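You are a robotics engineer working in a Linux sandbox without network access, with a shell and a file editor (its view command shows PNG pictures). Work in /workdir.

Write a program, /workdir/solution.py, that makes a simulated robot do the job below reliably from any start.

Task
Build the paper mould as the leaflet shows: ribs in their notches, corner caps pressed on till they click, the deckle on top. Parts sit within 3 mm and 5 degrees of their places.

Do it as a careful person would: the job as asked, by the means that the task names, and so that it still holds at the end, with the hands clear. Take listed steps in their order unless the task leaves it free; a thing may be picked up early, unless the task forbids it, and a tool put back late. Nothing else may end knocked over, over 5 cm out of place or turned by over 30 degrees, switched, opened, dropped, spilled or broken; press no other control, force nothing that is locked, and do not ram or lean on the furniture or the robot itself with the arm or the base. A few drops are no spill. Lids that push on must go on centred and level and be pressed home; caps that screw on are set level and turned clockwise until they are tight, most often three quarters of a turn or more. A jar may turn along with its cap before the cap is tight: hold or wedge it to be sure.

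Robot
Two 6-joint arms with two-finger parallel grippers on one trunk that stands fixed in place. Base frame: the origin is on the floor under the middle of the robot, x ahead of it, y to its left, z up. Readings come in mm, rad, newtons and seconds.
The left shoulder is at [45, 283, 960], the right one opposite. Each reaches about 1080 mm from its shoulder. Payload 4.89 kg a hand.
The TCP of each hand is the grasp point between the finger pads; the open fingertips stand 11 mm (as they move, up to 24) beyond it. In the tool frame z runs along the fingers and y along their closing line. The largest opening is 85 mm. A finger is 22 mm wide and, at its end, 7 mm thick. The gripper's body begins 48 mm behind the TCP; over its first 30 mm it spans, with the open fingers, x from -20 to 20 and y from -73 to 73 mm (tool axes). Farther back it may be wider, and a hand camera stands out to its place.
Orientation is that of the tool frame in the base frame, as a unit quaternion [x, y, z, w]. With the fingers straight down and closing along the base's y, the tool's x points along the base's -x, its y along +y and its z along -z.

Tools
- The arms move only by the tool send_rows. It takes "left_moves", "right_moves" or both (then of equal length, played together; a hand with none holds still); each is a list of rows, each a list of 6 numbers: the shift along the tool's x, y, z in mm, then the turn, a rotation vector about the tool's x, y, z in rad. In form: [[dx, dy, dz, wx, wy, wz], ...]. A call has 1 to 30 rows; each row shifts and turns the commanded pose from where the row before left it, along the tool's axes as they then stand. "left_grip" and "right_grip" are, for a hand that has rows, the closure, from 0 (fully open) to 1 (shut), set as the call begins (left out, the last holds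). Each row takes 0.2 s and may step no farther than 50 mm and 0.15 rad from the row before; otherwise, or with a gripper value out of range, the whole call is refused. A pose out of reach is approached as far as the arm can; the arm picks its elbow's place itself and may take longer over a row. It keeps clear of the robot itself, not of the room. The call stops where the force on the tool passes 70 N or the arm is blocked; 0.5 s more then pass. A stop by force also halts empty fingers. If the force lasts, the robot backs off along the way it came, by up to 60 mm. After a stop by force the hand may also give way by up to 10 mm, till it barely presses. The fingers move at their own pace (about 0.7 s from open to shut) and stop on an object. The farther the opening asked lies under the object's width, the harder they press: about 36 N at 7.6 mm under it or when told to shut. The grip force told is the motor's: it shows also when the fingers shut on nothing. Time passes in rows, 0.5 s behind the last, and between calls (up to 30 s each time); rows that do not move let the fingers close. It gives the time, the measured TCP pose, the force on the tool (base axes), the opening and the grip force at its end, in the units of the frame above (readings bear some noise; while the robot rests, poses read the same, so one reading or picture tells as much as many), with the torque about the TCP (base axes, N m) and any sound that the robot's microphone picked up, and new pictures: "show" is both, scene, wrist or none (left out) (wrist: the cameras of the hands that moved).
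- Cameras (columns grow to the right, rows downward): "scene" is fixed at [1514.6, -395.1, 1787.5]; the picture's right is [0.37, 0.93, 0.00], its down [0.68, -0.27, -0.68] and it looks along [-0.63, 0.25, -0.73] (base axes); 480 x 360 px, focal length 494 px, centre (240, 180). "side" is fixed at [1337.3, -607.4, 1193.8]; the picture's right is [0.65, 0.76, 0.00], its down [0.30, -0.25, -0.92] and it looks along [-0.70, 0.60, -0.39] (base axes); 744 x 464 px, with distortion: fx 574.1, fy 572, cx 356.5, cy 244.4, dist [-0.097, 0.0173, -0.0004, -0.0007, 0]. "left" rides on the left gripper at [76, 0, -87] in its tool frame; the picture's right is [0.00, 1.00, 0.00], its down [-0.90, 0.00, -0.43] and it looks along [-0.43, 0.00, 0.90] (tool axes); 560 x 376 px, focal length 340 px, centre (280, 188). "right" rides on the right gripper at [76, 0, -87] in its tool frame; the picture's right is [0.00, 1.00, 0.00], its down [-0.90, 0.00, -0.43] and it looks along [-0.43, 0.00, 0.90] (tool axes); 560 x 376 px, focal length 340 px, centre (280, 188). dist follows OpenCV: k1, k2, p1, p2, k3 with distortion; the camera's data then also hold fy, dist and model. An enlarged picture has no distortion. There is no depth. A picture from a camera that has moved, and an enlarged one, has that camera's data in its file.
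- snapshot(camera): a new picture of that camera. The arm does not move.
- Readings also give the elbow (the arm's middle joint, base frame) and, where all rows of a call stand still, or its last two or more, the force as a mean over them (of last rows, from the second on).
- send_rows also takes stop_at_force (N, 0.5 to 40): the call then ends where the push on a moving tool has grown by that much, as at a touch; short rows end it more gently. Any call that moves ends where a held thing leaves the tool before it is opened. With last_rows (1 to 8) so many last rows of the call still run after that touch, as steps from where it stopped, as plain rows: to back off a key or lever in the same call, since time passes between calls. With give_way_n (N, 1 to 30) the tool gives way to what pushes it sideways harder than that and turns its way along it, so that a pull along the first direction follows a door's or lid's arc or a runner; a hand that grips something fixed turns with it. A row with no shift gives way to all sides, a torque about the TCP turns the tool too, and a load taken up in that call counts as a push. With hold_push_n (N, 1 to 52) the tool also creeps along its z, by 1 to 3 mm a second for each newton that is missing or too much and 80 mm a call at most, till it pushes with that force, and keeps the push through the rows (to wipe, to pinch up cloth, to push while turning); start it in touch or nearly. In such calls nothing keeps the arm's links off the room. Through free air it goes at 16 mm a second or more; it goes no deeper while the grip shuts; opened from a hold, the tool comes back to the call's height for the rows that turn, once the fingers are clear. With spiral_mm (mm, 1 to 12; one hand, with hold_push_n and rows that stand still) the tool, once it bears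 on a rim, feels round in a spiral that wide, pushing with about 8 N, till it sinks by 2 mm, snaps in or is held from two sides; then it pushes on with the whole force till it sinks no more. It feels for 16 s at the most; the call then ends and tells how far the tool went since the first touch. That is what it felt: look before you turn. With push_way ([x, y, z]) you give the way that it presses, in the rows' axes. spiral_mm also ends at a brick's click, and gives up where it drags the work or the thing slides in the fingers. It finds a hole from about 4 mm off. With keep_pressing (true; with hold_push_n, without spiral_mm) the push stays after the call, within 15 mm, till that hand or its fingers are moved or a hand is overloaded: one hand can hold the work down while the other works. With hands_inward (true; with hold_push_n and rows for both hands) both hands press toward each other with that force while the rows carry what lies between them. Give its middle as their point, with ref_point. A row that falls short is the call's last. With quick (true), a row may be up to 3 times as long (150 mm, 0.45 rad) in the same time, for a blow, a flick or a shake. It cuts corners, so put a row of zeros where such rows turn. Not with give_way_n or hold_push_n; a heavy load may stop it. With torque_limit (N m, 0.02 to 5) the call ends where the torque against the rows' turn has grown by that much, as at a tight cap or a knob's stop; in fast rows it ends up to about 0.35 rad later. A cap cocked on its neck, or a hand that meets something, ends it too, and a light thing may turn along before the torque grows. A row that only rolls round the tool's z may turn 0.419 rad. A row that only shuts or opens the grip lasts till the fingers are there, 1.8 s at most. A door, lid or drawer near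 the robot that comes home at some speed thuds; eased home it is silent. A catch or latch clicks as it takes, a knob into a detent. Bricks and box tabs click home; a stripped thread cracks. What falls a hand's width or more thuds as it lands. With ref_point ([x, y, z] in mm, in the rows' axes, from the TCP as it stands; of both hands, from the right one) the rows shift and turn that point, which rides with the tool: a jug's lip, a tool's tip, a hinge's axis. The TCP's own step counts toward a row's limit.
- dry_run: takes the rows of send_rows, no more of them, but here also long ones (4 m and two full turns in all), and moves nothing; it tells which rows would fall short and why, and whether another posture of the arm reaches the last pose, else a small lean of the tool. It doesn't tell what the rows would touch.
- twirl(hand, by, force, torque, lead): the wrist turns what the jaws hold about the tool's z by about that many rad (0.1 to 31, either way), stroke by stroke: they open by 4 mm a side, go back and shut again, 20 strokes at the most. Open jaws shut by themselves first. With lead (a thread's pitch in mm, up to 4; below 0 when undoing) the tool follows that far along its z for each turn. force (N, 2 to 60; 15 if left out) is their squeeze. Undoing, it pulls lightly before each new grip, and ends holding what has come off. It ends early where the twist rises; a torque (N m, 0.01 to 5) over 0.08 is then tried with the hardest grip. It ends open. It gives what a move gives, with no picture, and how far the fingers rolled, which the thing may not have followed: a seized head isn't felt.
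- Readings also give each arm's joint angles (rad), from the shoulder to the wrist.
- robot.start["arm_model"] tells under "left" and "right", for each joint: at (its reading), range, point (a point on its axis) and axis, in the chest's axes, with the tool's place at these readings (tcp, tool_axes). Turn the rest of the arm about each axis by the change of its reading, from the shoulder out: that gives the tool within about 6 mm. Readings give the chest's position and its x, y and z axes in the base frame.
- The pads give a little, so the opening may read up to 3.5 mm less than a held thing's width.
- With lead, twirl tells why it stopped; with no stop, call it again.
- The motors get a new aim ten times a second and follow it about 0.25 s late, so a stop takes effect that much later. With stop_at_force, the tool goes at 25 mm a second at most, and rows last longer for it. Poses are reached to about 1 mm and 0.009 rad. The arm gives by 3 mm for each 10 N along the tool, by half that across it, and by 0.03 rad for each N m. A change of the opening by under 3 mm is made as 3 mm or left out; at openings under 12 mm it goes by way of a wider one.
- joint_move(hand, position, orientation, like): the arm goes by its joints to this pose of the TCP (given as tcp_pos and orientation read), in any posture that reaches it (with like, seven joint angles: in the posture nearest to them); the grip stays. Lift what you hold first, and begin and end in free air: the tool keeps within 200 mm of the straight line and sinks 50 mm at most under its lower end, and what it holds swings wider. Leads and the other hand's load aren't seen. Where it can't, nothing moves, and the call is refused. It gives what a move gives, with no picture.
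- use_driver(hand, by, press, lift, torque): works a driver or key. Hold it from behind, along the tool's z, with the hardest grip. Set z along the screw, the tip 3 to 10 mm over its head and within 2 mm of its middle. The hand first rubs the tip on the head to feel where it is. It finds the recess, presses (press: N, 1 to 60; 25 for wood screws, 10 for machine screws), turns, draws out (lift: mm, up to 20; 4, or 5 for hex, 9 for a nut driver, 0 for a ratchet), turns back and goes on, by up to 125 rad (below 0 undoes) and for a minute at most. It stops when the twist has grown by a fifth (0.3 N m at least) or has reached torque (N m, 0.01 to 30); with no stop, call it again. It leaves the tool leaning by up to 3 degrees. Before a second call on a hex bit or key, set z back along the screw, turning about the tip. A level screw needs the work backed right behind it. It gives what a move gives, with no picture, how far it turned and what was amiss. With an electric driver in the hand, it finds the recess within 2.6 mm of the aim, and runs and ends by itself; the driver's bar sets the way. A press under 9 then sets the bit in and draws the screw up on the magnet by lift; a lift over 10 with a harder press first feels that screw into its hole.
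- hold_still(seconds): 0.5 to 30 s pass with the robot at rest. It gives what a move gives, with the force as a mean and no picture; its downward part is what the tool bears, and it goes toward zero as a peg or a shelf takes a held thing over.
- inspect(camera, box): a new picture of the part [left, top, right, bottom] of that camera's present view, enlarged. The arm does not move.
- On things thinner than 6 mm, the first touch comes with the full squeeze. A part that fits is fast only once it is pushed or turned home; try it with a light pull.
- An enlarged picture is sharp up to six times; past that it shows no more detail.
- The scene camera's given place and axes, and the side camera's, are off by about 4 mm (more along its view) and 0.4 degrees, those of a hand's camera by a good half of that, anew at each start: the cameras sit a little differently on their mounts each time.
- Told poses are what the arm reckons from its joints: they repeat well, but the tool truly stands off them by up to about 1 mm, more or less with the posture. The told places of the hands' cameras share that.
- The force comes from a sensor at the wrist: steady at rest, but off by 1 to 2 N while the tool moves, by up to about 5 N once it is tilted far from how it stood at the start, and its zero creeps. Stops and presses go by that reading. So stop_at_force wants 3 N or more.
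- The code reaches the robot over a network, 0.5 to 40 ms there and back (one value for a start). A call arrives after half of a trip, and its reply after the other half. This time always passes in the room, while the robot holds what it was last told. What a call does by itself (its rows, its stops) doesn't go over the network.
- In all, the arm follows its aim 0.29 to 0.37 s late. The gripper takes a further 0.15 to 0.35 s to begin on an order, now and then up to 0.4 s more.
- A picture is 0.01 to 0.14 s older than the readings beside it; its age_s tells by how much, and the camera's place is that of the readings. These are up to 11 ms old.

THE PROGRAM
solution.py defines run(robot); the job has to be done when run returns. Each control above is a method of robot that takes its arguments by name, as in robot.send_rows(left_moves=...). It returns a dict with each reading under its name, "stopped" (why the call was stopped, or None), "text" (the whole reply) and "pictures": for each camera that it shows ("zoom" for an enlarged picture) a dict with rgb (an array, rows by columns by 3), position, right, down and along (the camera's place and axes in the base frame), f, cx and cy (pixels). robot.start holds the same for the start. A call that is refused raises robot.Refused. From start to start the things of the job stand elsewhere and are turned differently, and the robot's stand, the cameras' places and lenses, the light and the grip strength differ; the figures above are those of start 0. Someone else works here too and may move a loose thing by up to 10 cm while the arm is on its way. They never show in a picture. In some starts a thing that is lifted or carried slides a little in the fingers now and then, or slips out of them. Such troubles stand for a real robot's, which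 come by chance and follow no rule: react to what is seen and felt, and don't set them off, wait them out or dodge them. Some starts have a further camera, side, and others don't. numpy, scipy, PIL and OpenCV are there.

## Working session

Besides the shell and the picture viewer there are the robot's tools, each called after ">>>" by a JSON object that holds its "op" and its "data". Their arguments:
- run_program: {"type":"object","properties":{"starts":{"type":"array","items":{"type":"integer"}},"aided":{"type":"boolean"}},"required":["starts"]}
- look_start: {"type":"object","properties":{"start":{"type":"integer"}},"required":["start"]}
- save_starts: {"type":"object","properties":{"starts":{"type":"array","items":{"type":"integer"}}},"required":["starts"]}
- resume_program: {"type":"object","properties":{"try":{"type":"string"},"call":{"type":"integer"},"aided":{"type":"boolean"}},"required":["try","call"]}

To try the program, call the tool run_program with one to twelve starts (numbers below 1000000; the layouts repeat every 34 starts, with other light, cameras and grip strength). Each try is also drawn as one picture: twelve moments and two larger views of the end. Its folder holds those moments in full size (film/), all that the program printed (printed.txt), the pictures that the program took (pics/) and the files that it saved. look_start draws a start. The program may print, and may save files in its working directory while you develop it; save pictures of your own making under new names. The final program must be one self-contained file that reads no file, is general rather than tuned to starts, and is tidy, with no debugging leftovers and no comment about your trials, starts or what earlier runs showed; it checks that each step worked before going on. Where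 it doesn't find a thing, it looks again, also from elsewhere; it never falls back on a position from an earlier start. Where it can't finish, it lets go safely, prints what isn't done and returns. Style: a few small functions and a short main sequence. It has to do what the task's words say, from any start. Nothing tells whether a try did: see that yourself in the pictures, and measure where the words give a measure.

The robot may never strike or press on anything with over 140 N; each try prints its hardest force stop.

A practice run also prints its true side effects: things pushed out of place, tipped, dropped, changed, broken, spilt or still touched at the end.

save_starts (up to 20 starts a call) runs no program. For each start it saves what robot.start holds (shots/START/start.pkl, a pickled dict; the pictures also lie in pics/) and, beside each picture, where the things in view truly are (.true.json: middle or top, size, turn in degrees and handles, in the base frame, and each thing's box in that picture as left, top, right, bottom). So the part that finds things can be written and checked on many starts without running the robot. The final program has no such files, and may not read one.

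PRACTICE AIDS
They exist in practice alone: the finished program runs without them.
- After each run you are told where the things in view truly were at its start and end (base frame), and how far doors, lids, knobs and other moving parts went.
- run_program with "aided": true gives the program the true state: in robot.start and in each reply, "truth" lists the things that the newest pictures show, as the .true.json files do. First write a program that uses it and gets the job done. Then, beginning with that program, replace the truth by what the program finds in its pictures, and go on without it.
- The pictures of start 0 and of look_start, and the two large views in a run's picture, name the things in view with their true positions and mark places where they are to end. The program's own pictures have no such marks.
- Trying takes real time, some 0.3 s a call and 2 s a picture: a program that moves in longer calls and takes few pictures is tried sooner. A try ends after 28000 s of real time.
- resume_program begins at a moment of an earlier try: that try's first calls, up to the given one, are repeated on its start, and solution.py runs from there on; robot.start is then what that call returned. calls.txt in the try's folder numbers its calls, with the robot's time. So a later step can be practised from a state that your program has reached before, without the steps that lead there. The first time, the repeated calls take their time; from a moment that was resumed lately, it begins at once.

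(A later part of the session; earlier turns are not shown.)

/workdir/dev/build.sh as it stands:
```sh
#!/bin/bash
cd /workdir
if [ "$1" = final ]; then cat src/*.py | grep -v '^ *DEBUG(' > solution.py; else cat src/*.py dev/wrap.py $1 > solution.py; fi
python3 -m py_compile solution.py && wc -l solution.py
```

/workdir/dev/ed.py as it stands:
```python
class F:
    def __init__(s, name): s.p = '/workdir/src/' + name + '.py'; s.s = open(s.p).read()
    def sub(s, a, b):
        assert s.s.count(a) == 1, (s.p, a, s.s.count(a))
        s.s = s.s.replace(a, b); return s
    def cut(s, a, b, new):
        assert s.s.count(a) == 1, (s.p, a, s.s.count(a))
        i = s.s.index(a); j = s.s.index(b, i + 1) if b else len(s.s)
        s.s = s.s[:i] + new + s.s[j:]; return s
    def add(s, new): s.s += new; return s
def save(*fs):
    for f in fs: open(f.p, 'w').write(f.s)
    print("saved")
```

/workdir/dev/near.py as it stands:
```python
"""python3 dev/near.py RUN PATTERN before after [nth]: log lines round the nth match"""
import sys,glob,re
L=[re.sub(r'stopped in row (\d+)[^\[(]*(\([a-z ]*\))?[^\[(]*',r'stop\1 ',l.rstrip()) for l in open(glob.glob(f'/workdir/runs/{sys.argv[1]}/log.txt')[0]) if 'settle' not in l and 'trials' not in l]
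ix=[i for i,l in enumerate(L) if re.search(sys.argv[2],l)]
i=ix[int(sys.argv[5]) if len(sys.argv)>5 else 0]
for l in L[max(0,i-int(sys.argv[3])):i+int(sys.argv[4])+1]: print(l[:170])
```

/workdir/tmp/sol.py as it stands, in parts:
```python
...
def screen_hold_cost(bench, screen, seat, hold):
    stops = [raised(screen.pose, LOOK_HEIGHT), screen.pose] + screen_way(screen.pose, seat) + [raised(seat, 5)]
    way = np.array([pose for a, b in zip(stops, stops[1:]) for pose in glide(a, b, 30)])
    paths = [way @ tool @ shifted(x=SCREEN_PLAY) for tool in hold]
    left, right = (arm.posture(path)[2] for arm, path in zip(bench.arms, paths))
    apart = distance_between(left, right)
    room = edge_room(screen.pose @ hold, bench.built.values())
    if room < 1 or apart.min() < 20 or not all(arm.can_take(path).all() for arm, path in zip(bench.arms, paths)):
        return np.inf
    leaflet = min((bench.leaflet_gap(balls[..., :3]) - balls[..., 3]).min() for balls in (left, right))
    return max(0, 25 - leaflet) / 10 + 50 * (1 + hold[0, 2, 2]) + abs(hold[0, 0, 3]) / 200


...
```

View /workdir/tmp/a.png

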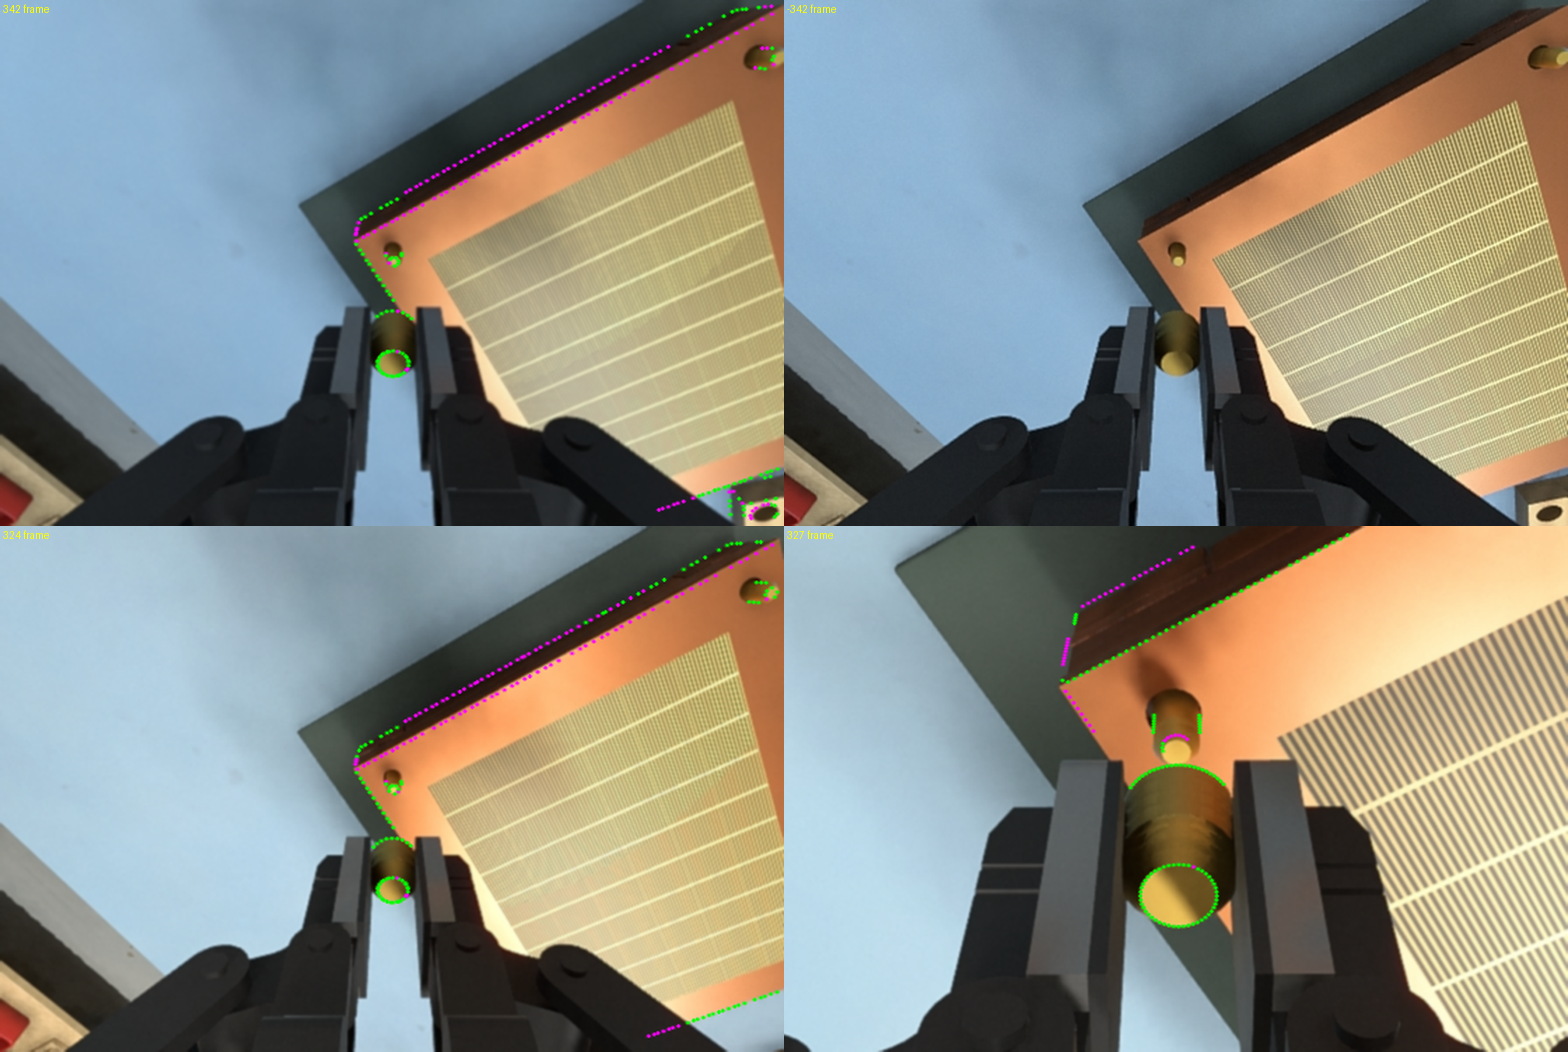

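```bash
cd /workdir/dev; python3 - <<'E'
from ed import *
e=F('f_main')
e.sub("50 * (1 + hold[0, 2, 2]) + abs", "12 * np.linalg.norm(hold[0, :2, 2]) + abs")
save(e)
E
python3 lean.py 028_start152 022_start118 021_start100 | cut -c1-120; cd ..; dev/build.sh; cat src/b_gfind.py
```

```text
saved
028_start152 1.57 0:1.39 -0.04:1.70 0.04:2.10 -0.07:1.92 0.07:2.60 -0.1:2.12 0.1:3.09 -0.15:2.43 0.15:inf
028_start152 0 0:inf -0.04:inf 0.04:inf -0.07:inf 0.07:inf -0.1:inf 0.1:inf -0.15:inf 0.15:inf
028_start152 3.14 0:inf -0.04:inf 0.04:inf -0.07:inf 0.07:inf -0.1:1.78 0.1:inf -0.15:2.37 0.15:inf
022_start118 1.57 0:1.49 -0.04:1.82 0.04:2.17 -0.07:2.05 0.07:2.66 -0.1:2.26 0.1:inf -0.15:2.59 0.15:inf
022_start118 0 0:inf -0.04:inf 0.04:inf -0.07:inf 0.07:inf -0.1:inf 0.1:inf -0.15:inf 0.15:inf
022_start118 3.14 0:inf -0.04:inf 0.04:inf -0.07:inf 0.07:inf -0.1:1.78 0.1:inf -0.15:2.37 0.15:inf
021_start100 1.57 0:0.66 -0.04:1.48 0.04:0.93 -0.07:2.09 0.07:1.14 -0.1:2.72 0.1:1.35 -0.15:inf 0.15:1.80
021_start100 0 0:0.58 -0.04:1.06 0.04:1.06 -0.07:1.42 0.07:1.42 -0.1:1.78 0.1:1.78 -0.15:2.84 0.15:2.37
021_start100 3.14 0:0.58 -0.04:1.06 0.04:1.06 -0.07:1.42 0.07:1.42 -0.1:1.78 0.1:1.78 -0.15:2.37 0.15:2.37
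1998 solution.py


def calibrate(things, views, others=(), reaches=(12, 9, 7, 5, 3, 2, 1.5, 1, 1)):
    """Adjusts the cameras' mounts together with the poses of these level things."""
    arms = list(dict.fromkeys(view.arm for view in views))
    spread = np.concatenate([[3, 3, 3, 0.006, 0.006, 0.006]] * len(arms) + [[9, 9, 5, 0.001, 0.001, 0.1]] * len(things))
    edges = edges_in(things, views, others)
    starts = [arm.told_mount for arm in arms] + [thing.pose for thing in things]
    for reach in reaches:
        poses = [arm.mount for arm in arms] + [thing.pose for thing in things]
        lhs = np.diag(1 / spread ** 2)
        rhs = -lhs @ np.concatenate([step_between(a, b) for a, b in zip(starts, poses)])
        for e in edges:
            e.measure(reach)
            offset, weight = e.equations()
            effect = np.zeros((len(offset), len(poses), 6))
            effect[:, arms.index(e.view.arm)] = e.by_mount
            effect[:, len(arms) + things.index(e.thing)] = e.by_pose
            effect = effect.reshape(len(offset), -1)
            lhs += 0.6 * effect.T * weight @ effect
            rhs += 0.6 * effect.T * weight @ offset
        steps = np.linalg.solve(lhs, rhs).reshape(-1, 6)
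        for arm, step in zip(arms, steps):
            arm.mount = arm.mount @ stepped(step)
        for thing, step in zip(things, steps[len(arms):]):
            thing.pose = thing.pose @ stepped(step)
    return support(edges)


# ---------------------------------------------------------------- finding things on the table

def warmth(colours):
    return (colours[..., 0] - colours[..., 2]) / (colours[..., 0] + colours[..., 2] + 0.15)


def ramp(values, low, high):
    return np.clip((values - low) / (high - low), 0, 1)


def is_table(colours):
    return ramp(warmth(colours), 0.09, 0.04) * ramp(colours[..., 1], 0.4, 0.6)


def is_mat(colours):
    return ramp(colours[..., 1], 0.85, 0.7) * ramp(warmth(colours), 0.22, 0.16)


def is_paper(colours):
    return ramp(colours[..., 0], 1.1, 1.3) * ramp(warmth(colours), 0.08, 0.12) * ramp(warmth(colours), 0.28, 0.24)


def is_part(colours):
    """Wood, copper and brass, and the glints on them."""
    return np.maximum(ramp(warmth(colours), 0.14, 0.26), ramp(colours[..., 0], 1.25, 1.4) * ramp(warmth(colours), 0.06, 0.1))


def is_brass_spot(colours):
    """Cells of a plan that are yellower than what lies round them."""
    yellow = np.uint8(255 * ramp((colours[..., 1] - colours[..., 2]) / (colours[..., 1] + colours[..., 2] + 0.05), 0, 1))
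    return ramp(yellow / 255 - cv2.medianBlur(yellow, 15) / 255, 0.03, 0.1)


class Plan:
    """A level slice of the room, coloured from several views (1, 1, 1 is the table's blue)."""

    CELL = 2.0

    def __init__(self, views, centre, half):
        x, y = np.meshgrid(*[np.arange(c - h, c + h, self.CELL) for c, h in zip(centre, half)])
        self.points = np.dstack([x, y, np.full_like(x, centre[2])])
        self.layers = []
        for view in views:
            pixels = view.project(self.points)
            seen = view.inside(pixels)
            seen[seen] = ~view.behind_fingers(self.points[seen], 4.0)
            self.layers.append((view, seen, view.colours(pixels) / view.arm.table_blue))

    def blank(self, things):
        """Takes the cells that these things hide out of each view."""
        for view, seen, _ in self.layers if things else ():
            hidden = np.zeros(view.rgb.shape[:2], np.uint8)
            for thing in things:
                for b in thing.shape.solid + [[-1.5], [1.5]]:
                    corners = apply(thing.pose, list(itertools.product(*b.T)))
                    if apply(np.linalg.inv(view.camera), corners)[:, 2].min() > 30:
                        cv2.fillConvexPoly(hidden, cv2.convexHull(np.int32(np.rint(view.project(corners)))), 1)
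            column, row = np.rint(view.project(self.points[seen])).astype(int).T
            seen[seen] = hidden[row, column] == 0

    def field(self, test):
        """How well each cell passes the colour test in most of the views that show it."""
        values = np.sort([np.where(seen, test(colours), 2) for _, seen, colours in self.layers], axis=0)
        rank = ((values < 2).sum(0) * 0.3).astype(int)
        return np.float32(np.take_along_axis(values, rank[None], 0)[0] % 2)

    def unseen(self):
        return ~np.any([seen for _, seen, _ in self.layers], axis=0)

    def matches(self, pattern, radius, inner, outer, count, sweep=np.pi):
        """The best places (score, x, y, yaw) for a pattern, which tells where each field should be high."""
        size = int((radius + 10) / self.CELL)
        cells = np.dstack(np.meshgrid(*[np.arange(-size, size + 1) * self.CELL] * 2))
        turns = np.linspace(-sweep / 2, sweep / 2, max(1, int(sweep * radius / 5)), endpoint=False)
        best, turn, found = np.zeros_like(inner), np.zeros_like(inner), []
        for yaw in turns:
            under, around = (cv2.filter2D(field, -1, k / k.sum(), borderType=cv2.BORDER_CONSTANT)
                             for field, k in zip((inner, outer), np.float32(pattern(cells @ turned(z=yaw)[:2, :2]))))
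            turn[under * around ** 2 > best] = yaw
            best = np.maximum(best, under * around ** 2)
        for _ in range(count):
            at = np.unravel_index(best.argmax(), best.shape)
            found.append((best[at], *self.points[at][:2], turn[at]))
            local = (self.points - self.points[at]) @ turned(z=turn[at])[:3, :2]
            best[np.hypot(local[..., 0] / (10 + radius), local[..., 1] / 10) < 1] = 0
        return found


def outline_pattern(boxes):
    def pattern(cells):
        off = box_distance(cells, boxes[:, :, :2])
        ends = 1 + 2 * (np.abs(cells[..., 0]) > boxes[:, 1, 0].max() - 8)
        return ramp(off, 0, -2) * ends, ramp(off, 1, 3) * ramp(off, 9, 7) * ends
    return pattern


def leaflet_pattern(cells):
    """Paper along the leaflet's lower edge, with table before it and beside it."""
    x, y = np.abs(cells[..., 0]), cells[..., 1]
    return (x < 210) & (y > 0) & (y < 24), ((x < 210) & (y < 0) & (y > -8)) | ((x > 220) & (x < 270) & (y > 0) & (y < 24))


LYING_SPREAD = [3, 3, 1.0, 0.03, 0.008, 0.05]


def best_views(thing, views, count=3):
    """The views that show the thing nearest and most fully."""
    points = thing.outline
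    shown = [(view.inside(view.project(points), 6) & ~view.behind_fingers(points)).mean() for view in views]
    worth = [share ** 2 * view.f / np.linalg.norm(view.camera[:3, 3] - thing.place) for share, view in zip(shown, views)]
    return [views[i] for i in np.argsort(worth)[::-1][:count] if shown[i] > 0.3]


def recognise(kind, pose, views, others):
    """Fits a part of this kind at about this pose, either way round; gives its support and the part."""
    trials = []
    for flip in (0, np.pi) if kind == "side rail" else (0,):
        thing = Thing(kind, pose @ turned(z=flip))
        chosen = best_views(thing, views)
        search([thing], chosen, others, 3.0, (0, 1) if kind == "cap" else (0, 1, 5))
        trials.append((fit([thing], chosen, others, LYING_SPREAD, (2, 1.5, 1, 0.6)), thing))
    return max(trials, key=lambda trial: trial[0])


def find_parts(kinds, plan, views, known, table):
    """Looks in the plan for one part of each listed kind, the largest first."""
    found = []
    plan.blank(known)
    for kind in [kind for kind in SHAPES if kind in kinds]:
        seen = plan.field(is_part)
        off = np.min([thing.plan_distance(plan.points) for thing in known + found] + [seen + 99], axis=0)
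        warm, free = np.float32(seen * (off > 2)), np.float32(np.maximum(1 - seen, off < 4))
        shape, wanted = SHAPES[kind], kinds.count(kind)
        places = plan.matches(outline_pattern(shape.solid), np.linalg.norm(shape.half), warm, free,
                              wanted + (8 if kind == "cap" else 3), 0 if kind == "cap" else np.pi)
        height = table + (REST_HEIGHT if kind == "screen" else 0.7)
        trials = [(score, *recognise(kind, lying(x, y, height, yaw), views, known + found))
                  for score, x, y, yaw in places if score > 0.45]
        DEBUG('trials', kind, trials)
        trials = sorted([t for t in trials if t[0] * t[1] > 0.42], key=lambda t: -t[0] * t[1])
        new = [thing for _, _, thing in trials[:wanted]]
        plan.blank(new)
        found += new
    return found


# The ways in which a part can come to lie: quarter turns about x, and half turns about the upright.
LIES = {"side rail": list(itertools.product((0, 1, 3), (0, 1))), "end rail": [(0, 0), (1, 0), (1, 1), (2, 0)],
        "rib": [(0, 0), (1, 0)], "deckle": [(0, 0)], "cap": [(0, 0)] + [(3, k / 6) for k in range(12)]}
LEANING_SPREAD = [5, 5, 4, 0.15, 0.08, 0.05]


def resting_pose(thing, others, table):
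    """How the thing would come to rest if it were let down on to the table and the other things."""
    level = levelled(thing.pose)
    under = np.vstack([np.mgrid[x0 + 2:x1 - 1:3, y0 + 2:y1 - 1:3, z:z + 1].reshape(3, -1).T
                       for (x0, y0, z), (x1, y1, _) in thing.shape.solid])
    floor = np.maximum(np.max([other.top_at(apply(level, under)) for other in others], axis=0), table) - under[:, 2]
    slopes = np.array(list(itertools.product(np.linspace(-0.6, 0.6, 121) if thing.kind != "cap" else [0],
                                             np.linspace(-0.3, 0.3, 31) if thing.kind == "deckle" else [0])))
    heights = (floor - slopes @ under[:, :2].T).max(1) + 0.01 * np.abs(slopes).sum(1)
    pitch, roll = np.arctan(slopes[heights.argmin()])
    return shifted(z=heights.min() - level[2, 3]) @ level @ turned(x=roll, y=-pitch)


def recognise_fallen(kind, x, y, yaw, views, others, table):
    """Fits a part near this place in all the ways it can lie; gives the support and the part for each."""
    for roll, turn in LIES[kind]:
        thing = Thing(kind, lying(x, y, table, yaw + turn * np.pi), roll)
        chosen = best_views(thing, views, 4)
        for reach in (9.0 if kind != "cap" else 5.0, 3.0):
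            thing.pose = resting_pose(thing, others, table)
            search([thing], chosen, others, reach)
        if thing.place[2] < table + 3.5 or kind == "cap":
            yield fit([thing], chosen, others, LYING_SPREAD[:5] + [3 / thing.radius], (2.5, 2, 1.5, 1, 0.6)), thing
            continue
        for twist in (0,) if kind == "deckle" else (0, -0.4, 0.4):
            leaning = thing.at(thing.pose @ shifted(z=thing.height / 2) @ turned(x=twist) @ shifted(z=-thing.height / 2))
            search([leaning], chosen, others, 6.0, (1, 2, 4))
            fit([leaning], chosen, others, LEANING_SPREAD, (3, 2.5, 2))
            yield fit([leaning], chosen, others, LEANING_SPREAD, (2, 1.5, 1, 0.6)), leaning


def find_fallen(kind, near, views, others, table):
    """The likeliest part of this kind round a point, however it lies and on whatever, with its support."""
    shape, small = SHAPES[kind].rolled(int(kind == "rib")), kind == "cap"
    screens = [other for other in others if other.kind == "screen" and small]
    known = [other for other in others if other.kind == kind
             or other.kind != "mat" and all(screen.plan_distance(other.place) > 0 for screen in screens)]
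    places = []
    for height in (6, 18, 32):
        plan = Plan(views, (*near[:2], table + height), (280, 280))
        plan.blank(known)
        warm = plan.field(is_brass_spot if small else is_part)
        places += plan.matches(outline_pattern(shape.solid), np.linalg.norm(shape.half),
                               warm + np.float32(0.35 * plan.unseen()), 1 - warm, 2, 0 if small else np.pi)
    trials = [(score ** 2 * fitting, fitting, thing) for score, *place in sorted(places, reverse=True)[:4] if score > 0.4
              for fitting, thing in recognise_fallen(kind, *place, views, others, table)]
    DEBUG("fallen", [tuple(round(v, 2) for v in place[:3]) for place in sorted(places, reverse=True)[:4]], " ".join(f"{t[2].roll}:{t[1]:.2f}" for t in sorted(trials, key=lambda t: -t[0])[:6]))
    return max(trials, key=lambda trial: trial[0], default=(0, 0, None))[1:]
```

>>> {"op": "run_program", "data": {"starts": [156,157,158,159,160,161,162,163,164,165,166,186]}}

```text
start 156: the program ran to its end; ended at 693 s after 492 calls; force stops 0; side effects: none; picture: runs/029_start156/film.png
truly, at the start (base frame, mm): labelled side rail middle [711.0, 124.0, 759.0], turned 94.0 degrees; plain side rail middle [663.0, -81.0, 758.0], turned -142.0 degrees; end rail middle [530.0, -63.0, 751.0], turned -7.0 degrees; end rail middle [469.0, -37.0, 751.0], turned -1.0 degrees; mould rib middle [882.0, -78.0, 747.0], turned 48.0 degrees; mould rib middle [627.0, 86.0, 749.0], turned -162.0 degrees; mould rib middle [780.0, 76.0, 749.0], turned -13.0 degrees; mould rib middle [1047.0, -88.0, 747.0], turned 123.0 degrees; wire screen middle [432.0, 149.0, 757.0], turned 4.0 degrees; deckle frame middle [977.0, 136.0, 746.0], turned -32.0 degrees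; corner cap middle [406.0, -76.0, 748.0], turned -138.0 degrees; corner cap middle [337.0, -143.0, 748.0], turned 37.0 degrees; corner cap middle [468.0, -162.0, 748.0], turned 155.0 degrees; corner cap middle [339.0, 1.0, 748.0], turned -121.0 degrees; mould leaflet middle [774.0, 383.0, 873.0], turned -2.0 degrees
truly, at the end (base frame, mm): labelled side rail middle [699.0, 0.0, 759.0], turned 0.0 degrees; plain side rail middle [701.0, 138.0, 759.0], turned 179.0 degrees; end rail middle [606.0, 70.0, 753.0], turned -1.0 degrees; end rail middle [794.0, 69.0, 753.0], turned -1.0 degrees; mould rib middle [717.0, 69.0, 757.0], turned -1.0 degrees; mould rib middle [683.0, 68.0, 757.0], turned -1.0 degrees; mould rib middle [648.0, 68.0, 757.0], turned -1.0 degrees; mould rib middle [750.0, 69.0, 757.0], turned 179.0 degrees; wire screen middle [699.0, 69.0, 765.0], turned -1.0 degrees; deckle frame middle [699.0, 69.0, 773.0], turned 179.0 degrees; corner cap middle [605.0, 1.0, 775.0], turned -138.0 degrees; corner cap middle [795.0, 137.0, 775.0], turned 37.0 degrees; corner cap middle [793.0, 0.0, 775.0], turned 155.0 degrees; corner cap middle [607.0, 139.0, 775.0], turned -122.0 degrees
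The mould is built.

start 157: the program ran to its end; ended at 563 s after 419 calls; force stops 0; side effects: none; picture: runs/029_start157/film.png
truly, at the start (base frame, mm): labelled side rail middle [620.0, -163.0, 757.0], turned 180.0 degrees; plain side rail middle [613.0, -205.0, 757.0], turned -178.0 degrees; end rail middle [355.0, -109.0, 751.0], turned 111.0 degrees; end rail middle [514.0, 21.0, 753.0], turned 5.0 degrees; mould rib middle [798.0, -191.0, 747.0], turned -170.0 degrees; mould rib middle [618.0, -21.0, 749.0], turned 124.0 degrees; mould rib middle [993.0, -107.0, 747.0], turned 6.0 degrees; mould rib middle [941.0, 103.0, 747.0], turned 18.0 degrees; wire screen middle [319.0, 69.0, 757.0], turned 19.0 degrees; deckle frame middle [812.0, 33.0, 746.0], turned 88.0 degrees; corner cap middle [554.0, -244.0, 748.0], turned 28.0 degrees; corner cap middle [249.0, -159.0, 748.0], turned 84.0 degrees; corner cap middle [461.0, -245.0, 748.0], turned -18.0 degrees; corner cap middle [364.0, -247.0, 748.0], turned -23.0 degrees; mould leaflet middle [658.0, 304.0, 873.0], turned 1.0 degrees
truly, at the end (base frame, mm): labelled side rail middle [598.0, -99.0, 759.0], turned 0.0 degrees; plain side rail middle [598.0, 39.0, 759.0], turned 180.0 degrees; end rail middle [692.0, -30.0, 753.0], turned 180.0 degrees; end rail middle [504.0, -30.0, 753.0], turned -180.0 degrees; mould rib middle [580.0, -31.0, 757.0], turned -180.0 degrees; mould rib middle [546.0, -29.0, 757.0], turned 0.0 degrees; mould rib middle [649.0, -31.0, 757.0], turned 0.0 degrees; mould rib middle [614.0, -30.0, 757.0], turned 180.0 degrees; wire screen middle [599.0, -32.0, 777.0], turned 0.0 degrees; deckle frame middle [812.0, 33.0, 746.0], turned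 88.0 degrees; corner cap middle [554.0, -244.0, 748.0], turned 28.0 degrees; corner cap middle [249.0, -159.0, 748.0], turned 84.0 degrees; corner cap middle [461.0, -245.0, 748.0], turned -18.0 degrees; corner cap middle [364.0, -247.0, 748.0], turned -23.0 degrees
rib 1: the rib is not in the fingers
screen: the screen has slipped
screen: the frame is no longer where it was
screen: the frame is no longer where it was
screen: the frame is no longer where it was
screen: the frame is no longer where it was
screen: the frame is no longer where it was
Not done: screen, cap 1, cap 2, cap 3, cap 4, deckle

start 158: the program ran to its end; ended at 725 s after 548 calls; force stops 0; side effects: none; picture: runs/029_start158/film.png
truly, at the start (base frame, mm): labelled side rail middle [650.0, 1.0, 759.0], turned 0.0 degrees; plain side rail middle [681.0, 137.0, 759.0], turned -38.0 degrees; end rail middle [484.0, -53.0, 751.0], turned 3.0 degrees; end rail middle [428.0, -66.0, 751.0], turned -9.0 degrees; mould rib middle [711.0, -117.0, 747.0], turned 32.0 degrees; mould rib middle [1026.0, -66.0, 747.0], turned 134.0 degrees; mould rib middle [852.0, -91.0, 747.0], turned -159.0 degrees; mould rib middle [927.0, -72.0, 747.0], turned 9.0 degrees; wire screen middle [438.0, 137.0, 757.0], turned -4.0 degrees; deckle frame middle [944.0, 132.0, 746.0], turned 154.0 degrees; corner cap middle [530.0, -100.0, 748.0], turned -63.0 degrees; corner cap middle [327.0, -47.0, 748.0], turned -131.0 degrees; corner cap middle [289.0, 55.0, 748.0], turned 96.0 degrees; corner cap middle [372.0, -64.0, 748.0], turned -10.0 degrees; mould leaflet middle [694.0, 372.0, 873.0], turned 2.0 degrees
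truly, at the end (base frame, mm): labelled side rail middle [652.0, 1.0, 759.0], turned 0.0 degrees; plain side rail middle [651.0, 139.0, 759.0], turned -180.0 degrees; end rail middle [557.0, 70.0, 753.0], turned 0.0 degrees; end rail middle [745.0, 70.0, 753.0], turned 0.0 degrees; mould rib middle [600.0, 69.0, 757.0], turned 0.0 degrees; mould rib middle [702.0, 69.0, 757.0], turned -180.0 degrees; mould rib middle [634.0, 69.0, 757.0], turned -180.0 degrees; mould rib middle [668.0, 69.0, 757.0], turned 0.0 degrees; wire screen middle [651.0, 70.0, 765.0], turned 0.0 degrees; deckle frame middle [651.0, 69.0, 773.0], turned -180.0 degrees; corner cap middle [558.0, 1.0, 775.0], turned -61.0 degrees; corner cap middle [746.0, 0.0, 775.0], turned -130.0 degrees; corner cap middle [745.0, 139.0, 775.0], turned 92.0 degrees; corner cap middle [557.0, 139.0, 775.0], turned -7.0 degrees
end rail 2: the end rail is not in the fingers
The mould is built.

start 159: the program ran to its end; ended at 821 s after 558 calls; force stops 0; side effects: none; picture: runs/029_start159/film.png
truly, at the start (base frame, mm): labelled side rail middle [695.0, 26.0, 759.0], turned 178.0 degrees; plain side rail middle [774.0, -128.0, 757.0], turned -170.0 degrees; end rail middle [541.0, -3.0, 751.0], turned 2.0 degrees; end rail middle [482.0, -62.0, 751.0], turned 7.0 degrees; mould rib middle [687.0, 161.0, 749.0], turned 171.0 degrees; mould rib middle [927.0, -84.0, 747.0], turned -160.0 degrees; mould rib middle [730.0, 156.0, 749.0], turned 2.0 degrees; mould rib middle [1035.0, -98.0, 747.0], turned 27.0 degrees; wire screen middle [397.0, 121.0, 757.0], turned 0.0 degrees; deckle frame middle [961.0, 109.0, 746.0], turned -14.0 degrees; corner cap middle [393.0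, -105.0, 748.0], turned 33.0 degrees; corner cap middle [621.0, -140.0, 748.0], turned 108.0 degrees; corner cap middle [688.0, -59.0, 748.0], turned 10.0 degrees; corner cap middle [371.0, -37.0, 748.0], turned 72.0 degrees; mould leaflet middle [615.0, 374.0, 873.0], turned -8.0 degrees
truly, at the end (base frame, mm): labelled side rail middle [697.0, 1.0, 759.0], turned 0.0 degrees; plain side rail middle [698.0, 140.0, 759.0], turned 180.0 degrees; end rail middle [604.0, 71.0, 753.0], turned 0.0 degrees; end rail middle [792.0, 70.0, 753.0], turned 0.0 degrees; mould rib middle [647.0, 71.0, 757.0], turned 180.0 degrees; mould rib middle [714.0, 70.0, 757.0], turned 0.0 degrees; mould rib middle [680.0, 70.0, 757.0], turned 0.0 degrees; mould rib middle [748.0, 69.0, 757.0], turned 0.0 degrees; wire screen middle [697.0, 70.0, 765.0], turned 0.0 degrees; deckle frame middle [697.0, 70.0, 773.0], turned 0.0 degrees; corner cap middle [791.0, 1.0, 775.0], turned 34.0 degrees; corner cap middle [604.0, 140.0, 775.0], turned 108.0 degrees; corner cap middle [603.0, 2.0, 776.0], turned 10.0 degrees; corner cap middle [792.0, 139.0, 775.0], turned 72.0 degrees; mould leaflet middle [615.0, 374.0, 873.0], turned -8.0 degrees
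end rail 2: the end rail is not in the fingers
rib 4: no hold takes a rib to its place
rib 4: no hold takes a rib to its place
The mould is built.

start 160: the program ran to its end; ended at 709 s after 535 calls; force stops 0; side effects: none; picture: runs/029_start160/film.png
truly, at the start (base frame, mm): labelled side rail middle [650.0, -149.0, 759.0], turned 0.0 degrees; plain side rail middle [664.0, -248.0, 757.0], turned -154.0 degrees; end rail middle [667.0, -56.0, 753.0], turned -63.0 degrees; end rail middle [471.0, -231.0, 751.0], turned 7.0 degrees; mould rib middle [811.0, -238.0, 747.0], turned 5.0 degrees; mould rib middle [817.0, -94.0, 748.0], turned -143.0 degrees; mould rib middle [902.0, -246.0, 747.0], turned 145.0 degrees; mould rib middle [940.0, -107.0, 747.0], turned -42.0 degrees; wire screen middle [392.0, -28.0, 757.0], turned 2.0 degrees; deckle frame middle [960.0, 123.0, 746.0], turned 67.0 degrees; corner cap middle [535.0, -304.0, 748.0], turned -23.0 degrees; corner cap middle [539.0, -222.0, 748.0], turned 50.0 degrees; corner cap middle [549.0, -60.0, 750.0], turned 65.0 degrees; corner cap middle [318.0, -301.0, 748.0], turned -128.0 degrees; mould leaflet middle [576.0, 203.0, 873.0], turned 3.0 degrees; wire rest middle [392.0, -28.0, 748.0], turned 2.0 degrees
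truly, at the end (base frame, mm): labelled side rail middle [651.0, -148.0, 759.0], turned 0.0 degrees; plain side rail middle [652.0, -10.0, 759.0], turned 180.0 degrees; end rail middle [745.0, -80.0, 753.0], turned 0.0 degrees; end rail middle [557.0, -79.0, 753.0], turned 0.0 degrees; mould rib middle [634.0, -80.0, 757.0], turned 0.0 degrees; mould rib middle [600.0, -80.0, 757.0], turned 180.0 degrees; mould rib middle [669.0, -80.0, 757.0], turned 180.0 degrees; mould rib middle [702.0, -81.0, 757.0], turned 0.0 degrees; wire screen middle [651.0, -79.0, 765.0], turned 0.0 degrees; deckle frame middle [652.0, -78.0, 773.0], turned 0.0 degrees; corner cap middle [745.0, -149.0, 775.0], turned -23.0 degrees; corner cap middle [557.0, -147.0, 775.0], turned 50.0 degrees; corner cap middle [558.0, -9.0, 775.0], turned 65.0 degrees; corner cap middle [746.0, -10.0, 775.0], turned -128.0 degrees
end rail 1: the right arm did not get to [556. -81. 829.]: stopped in row 7 (right hand): the held thing left the tool; the commanded pose is now the measured one
The mould is built.

start 161: the program ran to its end; ended at 845 s after 594 calls; force stops 0; side effects: none; picture: runs/029_start161/film.png
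truly, at the start (base frame, mm): labelled side rail middle [574.0, -13.0, 759.0], turned -83.0 degrees; plain side rail middle [709.0, -130.0, 758.0], turned -135.0 degrees; end rail middle [471.0, -104.0, 751.0], turned 2.0 degrees; end rail middle [426.0, -125.0, 751.0], turned -3.0 degrees; mould rib middle [820.0, -119.0, 747.0], turned 1.0 degrees; mould rib middle [890.0, -139.0, 747.0], turned 32.0 degrees; mould rib middle [916.0, 123.0, 747.0], turned -167.0 degrees; mould rib middle [1027.0, -143.0, 747.0], turned 140.0 degrees; wire screen middle [395.0, 83.0, 757.0], turned 6.0 degrees; deckle frame middle [727.0, 85.0, 748.0], turned -176.0 degrees; corner cap middle [550.0, -198.0, 748.0], turned 164.0 degrees; corner cap middle [538.0, -160.0, 748.0], turned 116.0 degrees; corner cap middle [350.0, -119.0, 748.0], turned -79.0 degrees; corner cap middle [334.0, -158.0, 748.0], turned 134.0 degrees; mould leaflet middle [647.0, 307.0, 873.0], turned -1.0 degrees
truly, at the end (base frame, mm): labelled side rail middle [650.0, -50.0, 759.0], turned 0.0 degrees; plain side rail middle [650.0, 88.0, 759.0], turned 180.0 degrees; end rail middle [744.0, 19.0, 753.0], turned 0.0 degrees; end rail middle [556.0, 20.0, 753.0], turned 0.0 degrees; mould rib middle [599.0, 18.0, 757.0], turned 0.0 degrees; mould rib middle [633.0, 18.0, 757.0], turned 0.0 degrees; mould rib middle [667.0, 20.0, 757.0], turned -180.0 degrees; mould rib middle [701.0, 19.0, 757.0], turned -180.0 degrees; wire screen middle [650.0, 19.0, 765.0], turned 0.0 degrees; deckle frame middle [650.0, 19.0, 773.0], turned -180.0 degrees; corner cap middle [744.0, -49.0, 775.0], turned 164.0 degrees; corner cap middle [556.0, -50.0, 775.0], turned 116.0 degrees; corner cap middle [556.0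, 88.0, 775.0], turned -79.0 degrees; corner cap middle [744.0, 88.0, 776.0], turned 134.0 degrees
plain side rail: the end rail is not in the fingers
The mould is built.

start 162: the program ran to its end; ended at 665 s after 483 calls; force stops 0; side effects: none; picture: runs/029_start162/film.png
truly, at the start (base frame, mm): labelled side rail middle [600.0, -99.0, 759.0], turned 0.0 degrees; plain side rail middle [635.0, -211.0, 757.0], turned -178.0 degrees; end rail middle [672.0, 43.0, 753.0], turned 144.0 degrees; end rail middle [330.0, -152.0, 751.0], turned -31.0 degrees; mould rib middle [888.0, -185.0, 747.0], turned 117.0 degrees; mould rib middle [856.0, -112.0, 747.0], turned 80.0 degrees; mould rib middle [738.0, -161.0, 747.0], turned -98.0 degrees; mould rib middle [1013.0, -99.0, 747.0], turned 5.0 degrees; wire screen middle [362.0, 56.0, 757.0], turned -1.0 degrees; deckle frame middle [854.0, 54.0, 746.0], turned 4.0 degrees; corner cap middle [474.0, -242.0, 748.0], turned -5.0 degrees; corner cap middle [357.0, -256.0, 748.0], turned 33.0 degrees; mould leaflet middle [684.0, 291.0, 873.0], turned 2.0 degrees
truly, at the end (base frame, mm): labelled side rail middle [601.0, -99.0, 759.0], turned 0.0 degrees; plain side rail middle [601.0, 40.0, 759.0], turned 180.0 degrees; end rail middle [506.0, -29.0, 753.0], turned -180.0 degrees; end rail middle [695.0, -30.0, 753.0], turned 0.0 degrees; mould rib middle [618.0, -30.0, 757.0], turned -180.0 degrees; mould rib middle [584.0, -30.0, 757.0], turned -180.0 degrees; mould rib middle [550.0, -30.0, 757.0], turned 0.0 degrees; mould rib middle [652.0, -30.0, 757.0], turned 0.0 degrees; wire screen middle [601.0, -30.0, 765.0], turned 0.0 degrees; deckle frame middle [601.0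, -29.0, 773.0], turned 0.0 degrees; corner cap middle [507.0, 40.0, 775.0], turned -4.0 degrees; corner cap middle [507.0, -98.0, 775.0], turned 81.0 degrees; corner cap middle [695.0, -99.0, 775.0], turned 33.0 degrees
The mould is built.

start 163: the program ran to its end; ended at 674 s after 485 calls; force stops 0; side effects: none; picture: runs/029_start163/film.png
truly, at the start (base frame, mm): labelled side rail middle [583.0, 23.0, 759.0], turned 9.0 degrees; plain side rail middle [665.0, -106.0, 757.0], turned 178.0 degrees; end rail middle [557.0, -50.0, 751.0], turned -87.0 degrees; end rail middle [406.0, -73.0, 751.0], turned -8.0 degrees; mould rib middle [719.0, 198.0, 747.0], turned 89.0 degrees; mould rib middle [852.0, -91.0, 747.0], turned 9.0 degrees; mould rib middle [752.0, -57.0, 747.0], turned 79.0 degrees; mould rib middle [908.0, -80.0, 747.0], turned 14.0 degrees; wire screen middle [354.0, 108.0, 757.0], turned 2.0 degrees; deckle frame middle [947.0, 108.0, 746.0], turned -6.0 degrees; corner cap middle [682.0, 76.0, 750.0], turned 65.0 degrees; corner cap middle [465.0, -111.0, 748.0], turned 173.0 degrees; corner cap middle [498.0, 183.0, 748.0], turned 152.0 degrees; corner cap middle [322.0, -16.0, 748.0], turned 178.0 degrees; mould leaflet middle [687.0, 338.0, 873.0], turned 2.0 degrees
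truly, at the end (base frame, mm): labelled side rail middle [650.0, 1.0, 759.0], turned 0.0 degrees; plain side rail middle [651.0, 139.0, 759.0], turned 180.0 degrees; end rail middle [556.0, 70.0, 753.0], turned 0.0 degrees; end rail middle [744.0, 70.0, 753.0], turned 0.0 degrees; mould rib middle [600.0, 69.0, 757.0], turned 180.0 degrees; mould rib middle [667.0, 69.0, 757.0], turned 0.0 degrees; mould rib middle [633.0, 69.0, 757.0], turned 180.0 degrees; mould rib middle [702.0, 69.0, 757.0], turned 0.0 degrees; wire screen middle [650.0, 70.0, 765.0], turned 0.0 degrees; deckle frame middle [651.0, 70.0, 773.0], turned 0.0 degrees; corner cap middle [744.0, 1.0, 775.0], turned 64.0 degrees; corner cap middle [556.0, 1.0, 775.0], turned 174.0 degrees; corner cap middle [557.0, 139.0, 775.0], turned 151.0 degrees; corner cap middle [745.0, 139.0, 775.0], turned 179.0 degrees
The mould is built.

start 164: the program ran to its end; ended at 960 s after 695 calls; force stops 0; side effects: none; picture: runs/029_start164/film.png
truly, at the start (base frame, mm): labelled side rail middle [603.0, -84.0, 759.0], turned 1.0 degrees; plain side rail middle [600.0, -199.0, 757.0], turned 171.0 degrees; end rail middle [373.0, -166.0, 751.0], turned 174.0 degrees; end rail middle [630.0, 28.0, 753.0], turned -123.0 degrees; mould rib middle [769.0, -125.0, 747.0], turned 1.0 degrees; mould rib middle [808.0, -188.0, 747.0], turned -6.0 degrees; mould rib middle [990.0, -176.0, 747.0], turned -146.0 degrees; mould rib middle [886.0, -168.0, 747.0], turned -27.0 degrees; wire screen middle [359.0, 29.0, 757.0], turned -1.0 degrees; deckle frame middle [892.0, 33.0, 746.0], turned -86.0 degrees; corner cap middle [303.0, -206.0, 748.0], turned -140.0 degrees; corner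 cap middle [321.0, -137.0, 748.0], turned 162.0 degrees; corner cap middle [532.0, 28.0, 750.0], turned 116.0 degrees; corner cap middle [266.0, -233.0, 748.0], turned -32.0 degrees; mould leaflet middle [648.0, 259.0, 873.0], turned -1.0 degrees
truly, at the end (base frame, mm): labelled side rail middle [600.0, -99.0, 759.0], turned 0.0 degrees; plain side rail middle [599.0, 39.0, 759.0], turned -180.0 degrees; end rail middle [505.0, -30.0, 753.0], turned -180.0 degrees; end rail middle [693.0, -29.0, 753.0], turned 0.0 degrees; mould rib middle [548.0, -31.0, 757.0], turned 0.0 degrees; mould rib middle [582.0, -31.0, 757.0], turned 0.0 degrees; mould rib middle [650.0, -28.0, 757.0], turned -180.0 degrees; mould rib middle [616.0, -31.0, 757.0], turned 0.0 degrees; wire screen middle [599.0, -30.0, 765.0], turned 0.0 degrees; deckle frame middle [599.0, -31.0, 773.0], turned 0.0 degrees; corner cap middle [694.0, -99.0, 775.0], turned -140.0 degrees; corner cap middle [506.0, -99.0, 775.0], turned 161.0 degrees; corner cap middle [505.0, 39.0, 775.0], turned 116.0 degrees; corner cap middle [693.0, 40.0, 775.0], turned -32.0 degrees
labelled side rail: the end rail is not in the fingers
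rib 2: the rib does not go into its place
rib 4: the right arm did not get to [650. -30. 831.]: stopped in row 4 (right hand): the held thing left the tool; the commanded pose is now the measured one
deckle: the right arm did not get to [693. -36. 851.]: stopped in row 9 (right hand): the held thing left the tool; the commanded pose is now the measured one
The mould is built.

start 165: the program ran to its end; ended at 665 s after 499 calls; force stops 0; side effects: none; picture: runs/029_start165/film.png
truly, at the start (base frame, mm): labelled side rail middle [600.0, -210.0, 757.0], turned 2.0 degrees; plain side rail middle [631.0, -256.0, 757.0], turned -177.0 degrees; end rail middle [531.0, -19.0, 753.0], turned -174.0 degrees; end rail middle [342.0, -298.0, 751.0], turned -87.0 degrees; mould rib middle [600.0, -145.0, 749.0], turned -104.0 degrees; mould rib middle [688.0, -298.0, 747.0], turned -87.0 degrees; mould rib middle [958.0, -246.0, 747.0], turned 90.0 degrees; mould rib middle [802.0, -196.0, 747.0], turned 38.0 degrees; wire screen middle [337.0, 1.0, 757.0], turned 3.0 degrees; deckle frame middle [895.0, 14.0, 746.0], turned 179.0 degrees; corner cap middle [361.0, -215.0, 748.0], turned 79.0 degrees; corner cap middle [454.0, -210.0, 748.0], turned -25.0 degrees; corner cap middle [268.0, -176.0, 748.0], turned 118.0 degrees; corner cap middle [329.0, -226.0, 748.0], turned 91.0 degrees; mould leaflet middle [681.0, 225.0, 873.0], turned -2.0 degrees
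truly, at the end (base frame, mm): labelled side rail middle [600.0, -149.0, 759.0], turned 0.0 degrees; plain side rail middle [601.0, -11.0, 759.0], turned 180.0 degrees; end rail middle [506.0, -80.0, 753.0], turned 0.0 degrees; end rail middle [694.0, -81.0, 753.0], turned 0.0 degrees; mould rib middle [617.0, -79.0, 757.0], turned 180.0 degrees; mould rib middle [550.0, -81.0, 757.0], turned 0.0 degrees; mould rib middle [651.0, -81.0, 757.0], turned 180.0 degrees; mould rib middle [584.0, -79.0, 757.0], turned 0.0 degrees; wire screen middle [600.0, -81.0, 765.0], turned 0.0 degrees; deckle frame middle [600.0, -81.0, 773.0], turned 180.0 degrees; corner cap middle [507.0, -11.0, 775.0], turned 79.0 degrees; corner cap middle [506.0, -149.0, 775.0], turned -24.0 degrees; corner cap middle [695.0, -11.0, 775.0], turned 117.0 degrees; corner cap middle [694.0, -149.0, 775.0], turned 91.0 degrees
The mould is built.

start 166: the program ran to its end; ended at 635 s after 457 calls; force stops 0; side effects: none; picture: runs/029_start166/film.png
truly, at the start (base frame, mm): labelled side rail middle [653.0, -44.0, 759.0], turned 0.0 degrees; plain side rail middle [650.0, -155.0, 757.0], turned 180.0 degrees; end rail middle [451.0, -124.0, 751.0], turned 2.0 degrees; end rail middle [620.0, 90.0, 753.0], turned -166.0 degrees; mould rib middle [498.0, -138.0, 747.0], turned -177.0 degrees; mould rib middle [710.0, -216.0, 747.0], turned 89.0 degrees; mould rib middle [879.0, -70.0, 747.0], turned -111.0 degrees; mould rib middle [943.0, -153.0, 747.0], turned 67.0 degrees; wire screen middle [388.0, 94.0, 757.0], turned 5.0 degrees; deckle frame middle [938.0, 72.0, 746.0], turned 2.0 degrees; corner cap middle [372.0, -102.0, 748.0], turned 34.0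 degrees; corner cap middle [376.0, -20.0, 748.0], turned -37.0 degrees; corner cap middle [556.0, -197.0, 748.0], turned -12.0 degrees; corner cap middle [316.0, -133.0, 748.0], turned -43.0 degrees; mould leaflet middle [720.0, 317.0, 873.0], turned 3.0 degrees
truly, at the end (base frame, mm): labelled side rail middle [651.0, -49.0, 759.0], turned 0.0 degrees; plain side rail middle [651.0, 89.0, 759.0], turned 180.0 degrees; end rail middle [556.0, 20.0, 753.0], turned 0.0 degrees; end rail middle [744.0, 20.0, 753.0], turned 0.0 degrees; mould rib middle [600.0, 19.0, 757.0], turned 180.0 degrees; mould rib middle [634.0, 20.0, 757.0], turned 180.0 degrees; mould rib middle [668.0, 20.0, 757.0], turned 180.0 degrees; mould rib middle [702.0, 20.0, 757.0], turned 0.0 degrees; wire screen middle [651.0, 20.0, 765.0], turned 0.0 degrees; deckle frame middle [651.0, 20.0, 773.0], turned 0.0 degrees; corner cap middle [745.0, -50.0, 775.0], turned 34.0 degrees; corner cap middle [557.0, 89.0, 775.0], turned -38.0 degrees; corner cap middle [557.0, -49.0, 775.0], turned -11.0 degrees; corner cap middle [745.0, 88.0, 775.0], turned -43.0 degrees
The mould is built.

start 186: the program ran to its end; ended at 826 s after 585 calls; force stops 0; side effects: none; picture: runs/029_start186/film.png
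truly, at the start (base frame, mm): labelled side rail middle [705.0, 193.0, 759.0], turned 92.0 degrees; plain side rail middle [761.0, -58.0, 757.0], turned -172.0 degrees; end rail middle [493.0, 19.0, 751.0], turned -1.0 degrees; end rail middle [599.0, 233.0, 752.0], turned 55.0 degrees; mould rib middle [603.0, 91.0, 749.0], turned -83.0 degrees; mould rib middle [604.0, 25.0, 749.0], turned -87.0 degrees; mould rib middle [967.0, -69.0, 747.0], turned 74.0 degrees; mould rib middle [952.0, 20.0, 747.0], turned -133.0 degrees; wire screen middle [377.0, 213.0, 757.0], turned -10.0 degrees; deckle frame middle [912.0, 195.0, 746.0], turned 4.0 degrees; corner cap middle [412.0, 94.0, 748.0], turned -5.0 degrees; corner cap middle [303.0, -52.0, 748.0], turned 2.0 degrees; corner cap middle [315.0, 65.0, 748.0], turned 110.0 degrees; corner cap middle [592.0, -46.0, 748.0], turned 102.0 degrees; mould leaflet middle [655.0, 452.0, 873.0], turned -1.0 degrees
truly, at the end (base frame, mm): labelled side rail middle [649.0, 51.0, 759.0], turned 0.0 degrees; plain side rail middle [650.0, 189.0, 759.0], turned -180.0 degrees; end rail middle [555.0, 120.0, 753.0], turned 0.0 degrees; end rail middle [744.0, 120.0, 753.0], turned 180.0 degrees; mould rib middle [633.0, 119.0, 757.0], turned 0.0 degrees; mould rib middle [599.0, 119.0, 757.0], turned 0.0 degrees; mould rib middle [700.0, 121.0, 757.0], turned 0.0 degrees; mould rib middle [667.0, 121.0, 757.0], turned -180.0 degrees; wire screen middle [649.0, 120.0, 765.0], turned 0.0 degrees; deckle frame middle [649.0, 119.0, 773.0], turned 0.0 degrees; corner cap middle [556.0, 189.0, 775.0], turned -5.0 degrees; corner cap middle [744.0, 189.0, 775.0], turned 0.0 degrees; corner cap middle [743.0, 51.0, 775.0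], turned 111.0 degrees; corner cap middle [555.0, 51.0, 775.0], turned 97.0 degrees; mould leaflet middle [655.0, 452.0, 873.0], turned -1.0 degrees
end rail 2: the fingers met something on the way to the end rail
The mould is built.
```

```bash
cd /workdir; python3 dev/near.py 029_start157 "screen hold" 1 32
```

```text
#337 STEP screen
#337 screen hold (P[ 0. 91. 14.][180.   0.  90.] P[ -0. -91.  14.][-180.    0.  -90.])
#343 refit <screen [318.6  69.5 756.4] 19.6> 0.68 v343
#344 refit <screen [318.7  68.5 756.4] 19.4> 0.67 v344
#347 carry 159.21 [-4.1 12.   2.5] [  6.3 -13.8   0.9]
#348 carry 159.34 [-4.9 13.9 -1.3] [  5.4 -12.9  -2.2]
#349 carry 159.42 [-5.8 13.6 -1.2] [  5.2 -12.9  -1.2]
#350 carry 159.42 [-4.9 13.1 -0.9] [  5.1 -13.2  -1.3]
#351 carry 159.63 [-5.4 12.7 -1.2] [  4.3 -12.1  -1. ]
#352 carry 159.43 [-4.6 15.  -1.5] [  4.2 -13.9  -1.1]
#355 screen <screen [597.  -29.1 788.3] -0.9> 0.99 (v353 v354 v355)
#355 frame 0.98 [0.50 0.61 0.09|-3 -1 0.4] (v353 v354 v355)
#358 screen <screen [593.5 -25.8 785.5] 0.1> 0.94 (v356 v357 v358)
#358 frame 0.97 [0.24 -1.11 -0.06|5 3 -0.9] (v356 v357 v358)
#358 holes [-0.91  1.57 -0.94 -1.57  3.98 -4.62  3.98 -4.39]
#359 carry 159.51 [-4.4 14.  -0.8] [  4.8 -13.6  -1.2]
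#362 screen <screen [597.1 -31.4 781.9] 1.8> 0.32 (v360 v361 v362)
#366 TROUBLE the screen has slipped
#367 put back P[599.6  63.5 866.4][179.9  -0.4  91.1] 84.80 v367
#371 put back P[ 598.3 -126.3  866.5][-179.7   -0.7  -89. ] 84.80 v371
#379 frame 0.46 [-3.91 2.34 0.09|-2 -2 -0.6] (v377 v378 v379)
#379   single <screen [593.6 -28.  764.6] -0.0> 0.50 (0.50)
#379 placed <screen [593.6 -28.  764.6] -0.0> False 0.02 (v377 v378 v379)
#382   single <side rail [622.7  41.2 742.6] 179.7> 0.42 (0.40 0.42 0.40)
#382   single <side rail [ 585.5 -105.2  742.5] -0.1> 0.66 (0.66 0.51 0.51)
#382 frame 0.31 [1.35 0.02 0.19|-1 1 -0.9] (v380 v381 v382)
#382 TROUBLE the frame is no longer where it was
#383 put back P[602.4   1.5 907.9][-180.   -25.4  -90.2] 84.80 v383
#390   single <side rail [588.8  41.6 742.7] 180.0> 0.58 (0.45 0.43 0.58)
#390   single <side rail [ 585.4 -110.9  742.8] -0.1> 0.42 (0.42 0.28 0.32)
#390 frame 0.22 [0.78 -0.04 -0.38|-0 -1 -1.3] (v388 v389 v390)
#390 TROUBLE the frame is no longer where it was
#391 put back P[603.    1.3 907.9][-180.   -25.4  -90.3] 84.80 v391
#398   single <side rail [595.4  41.5 742.3] 179.8> 0.49 (0.49 0.39 0.30)
```

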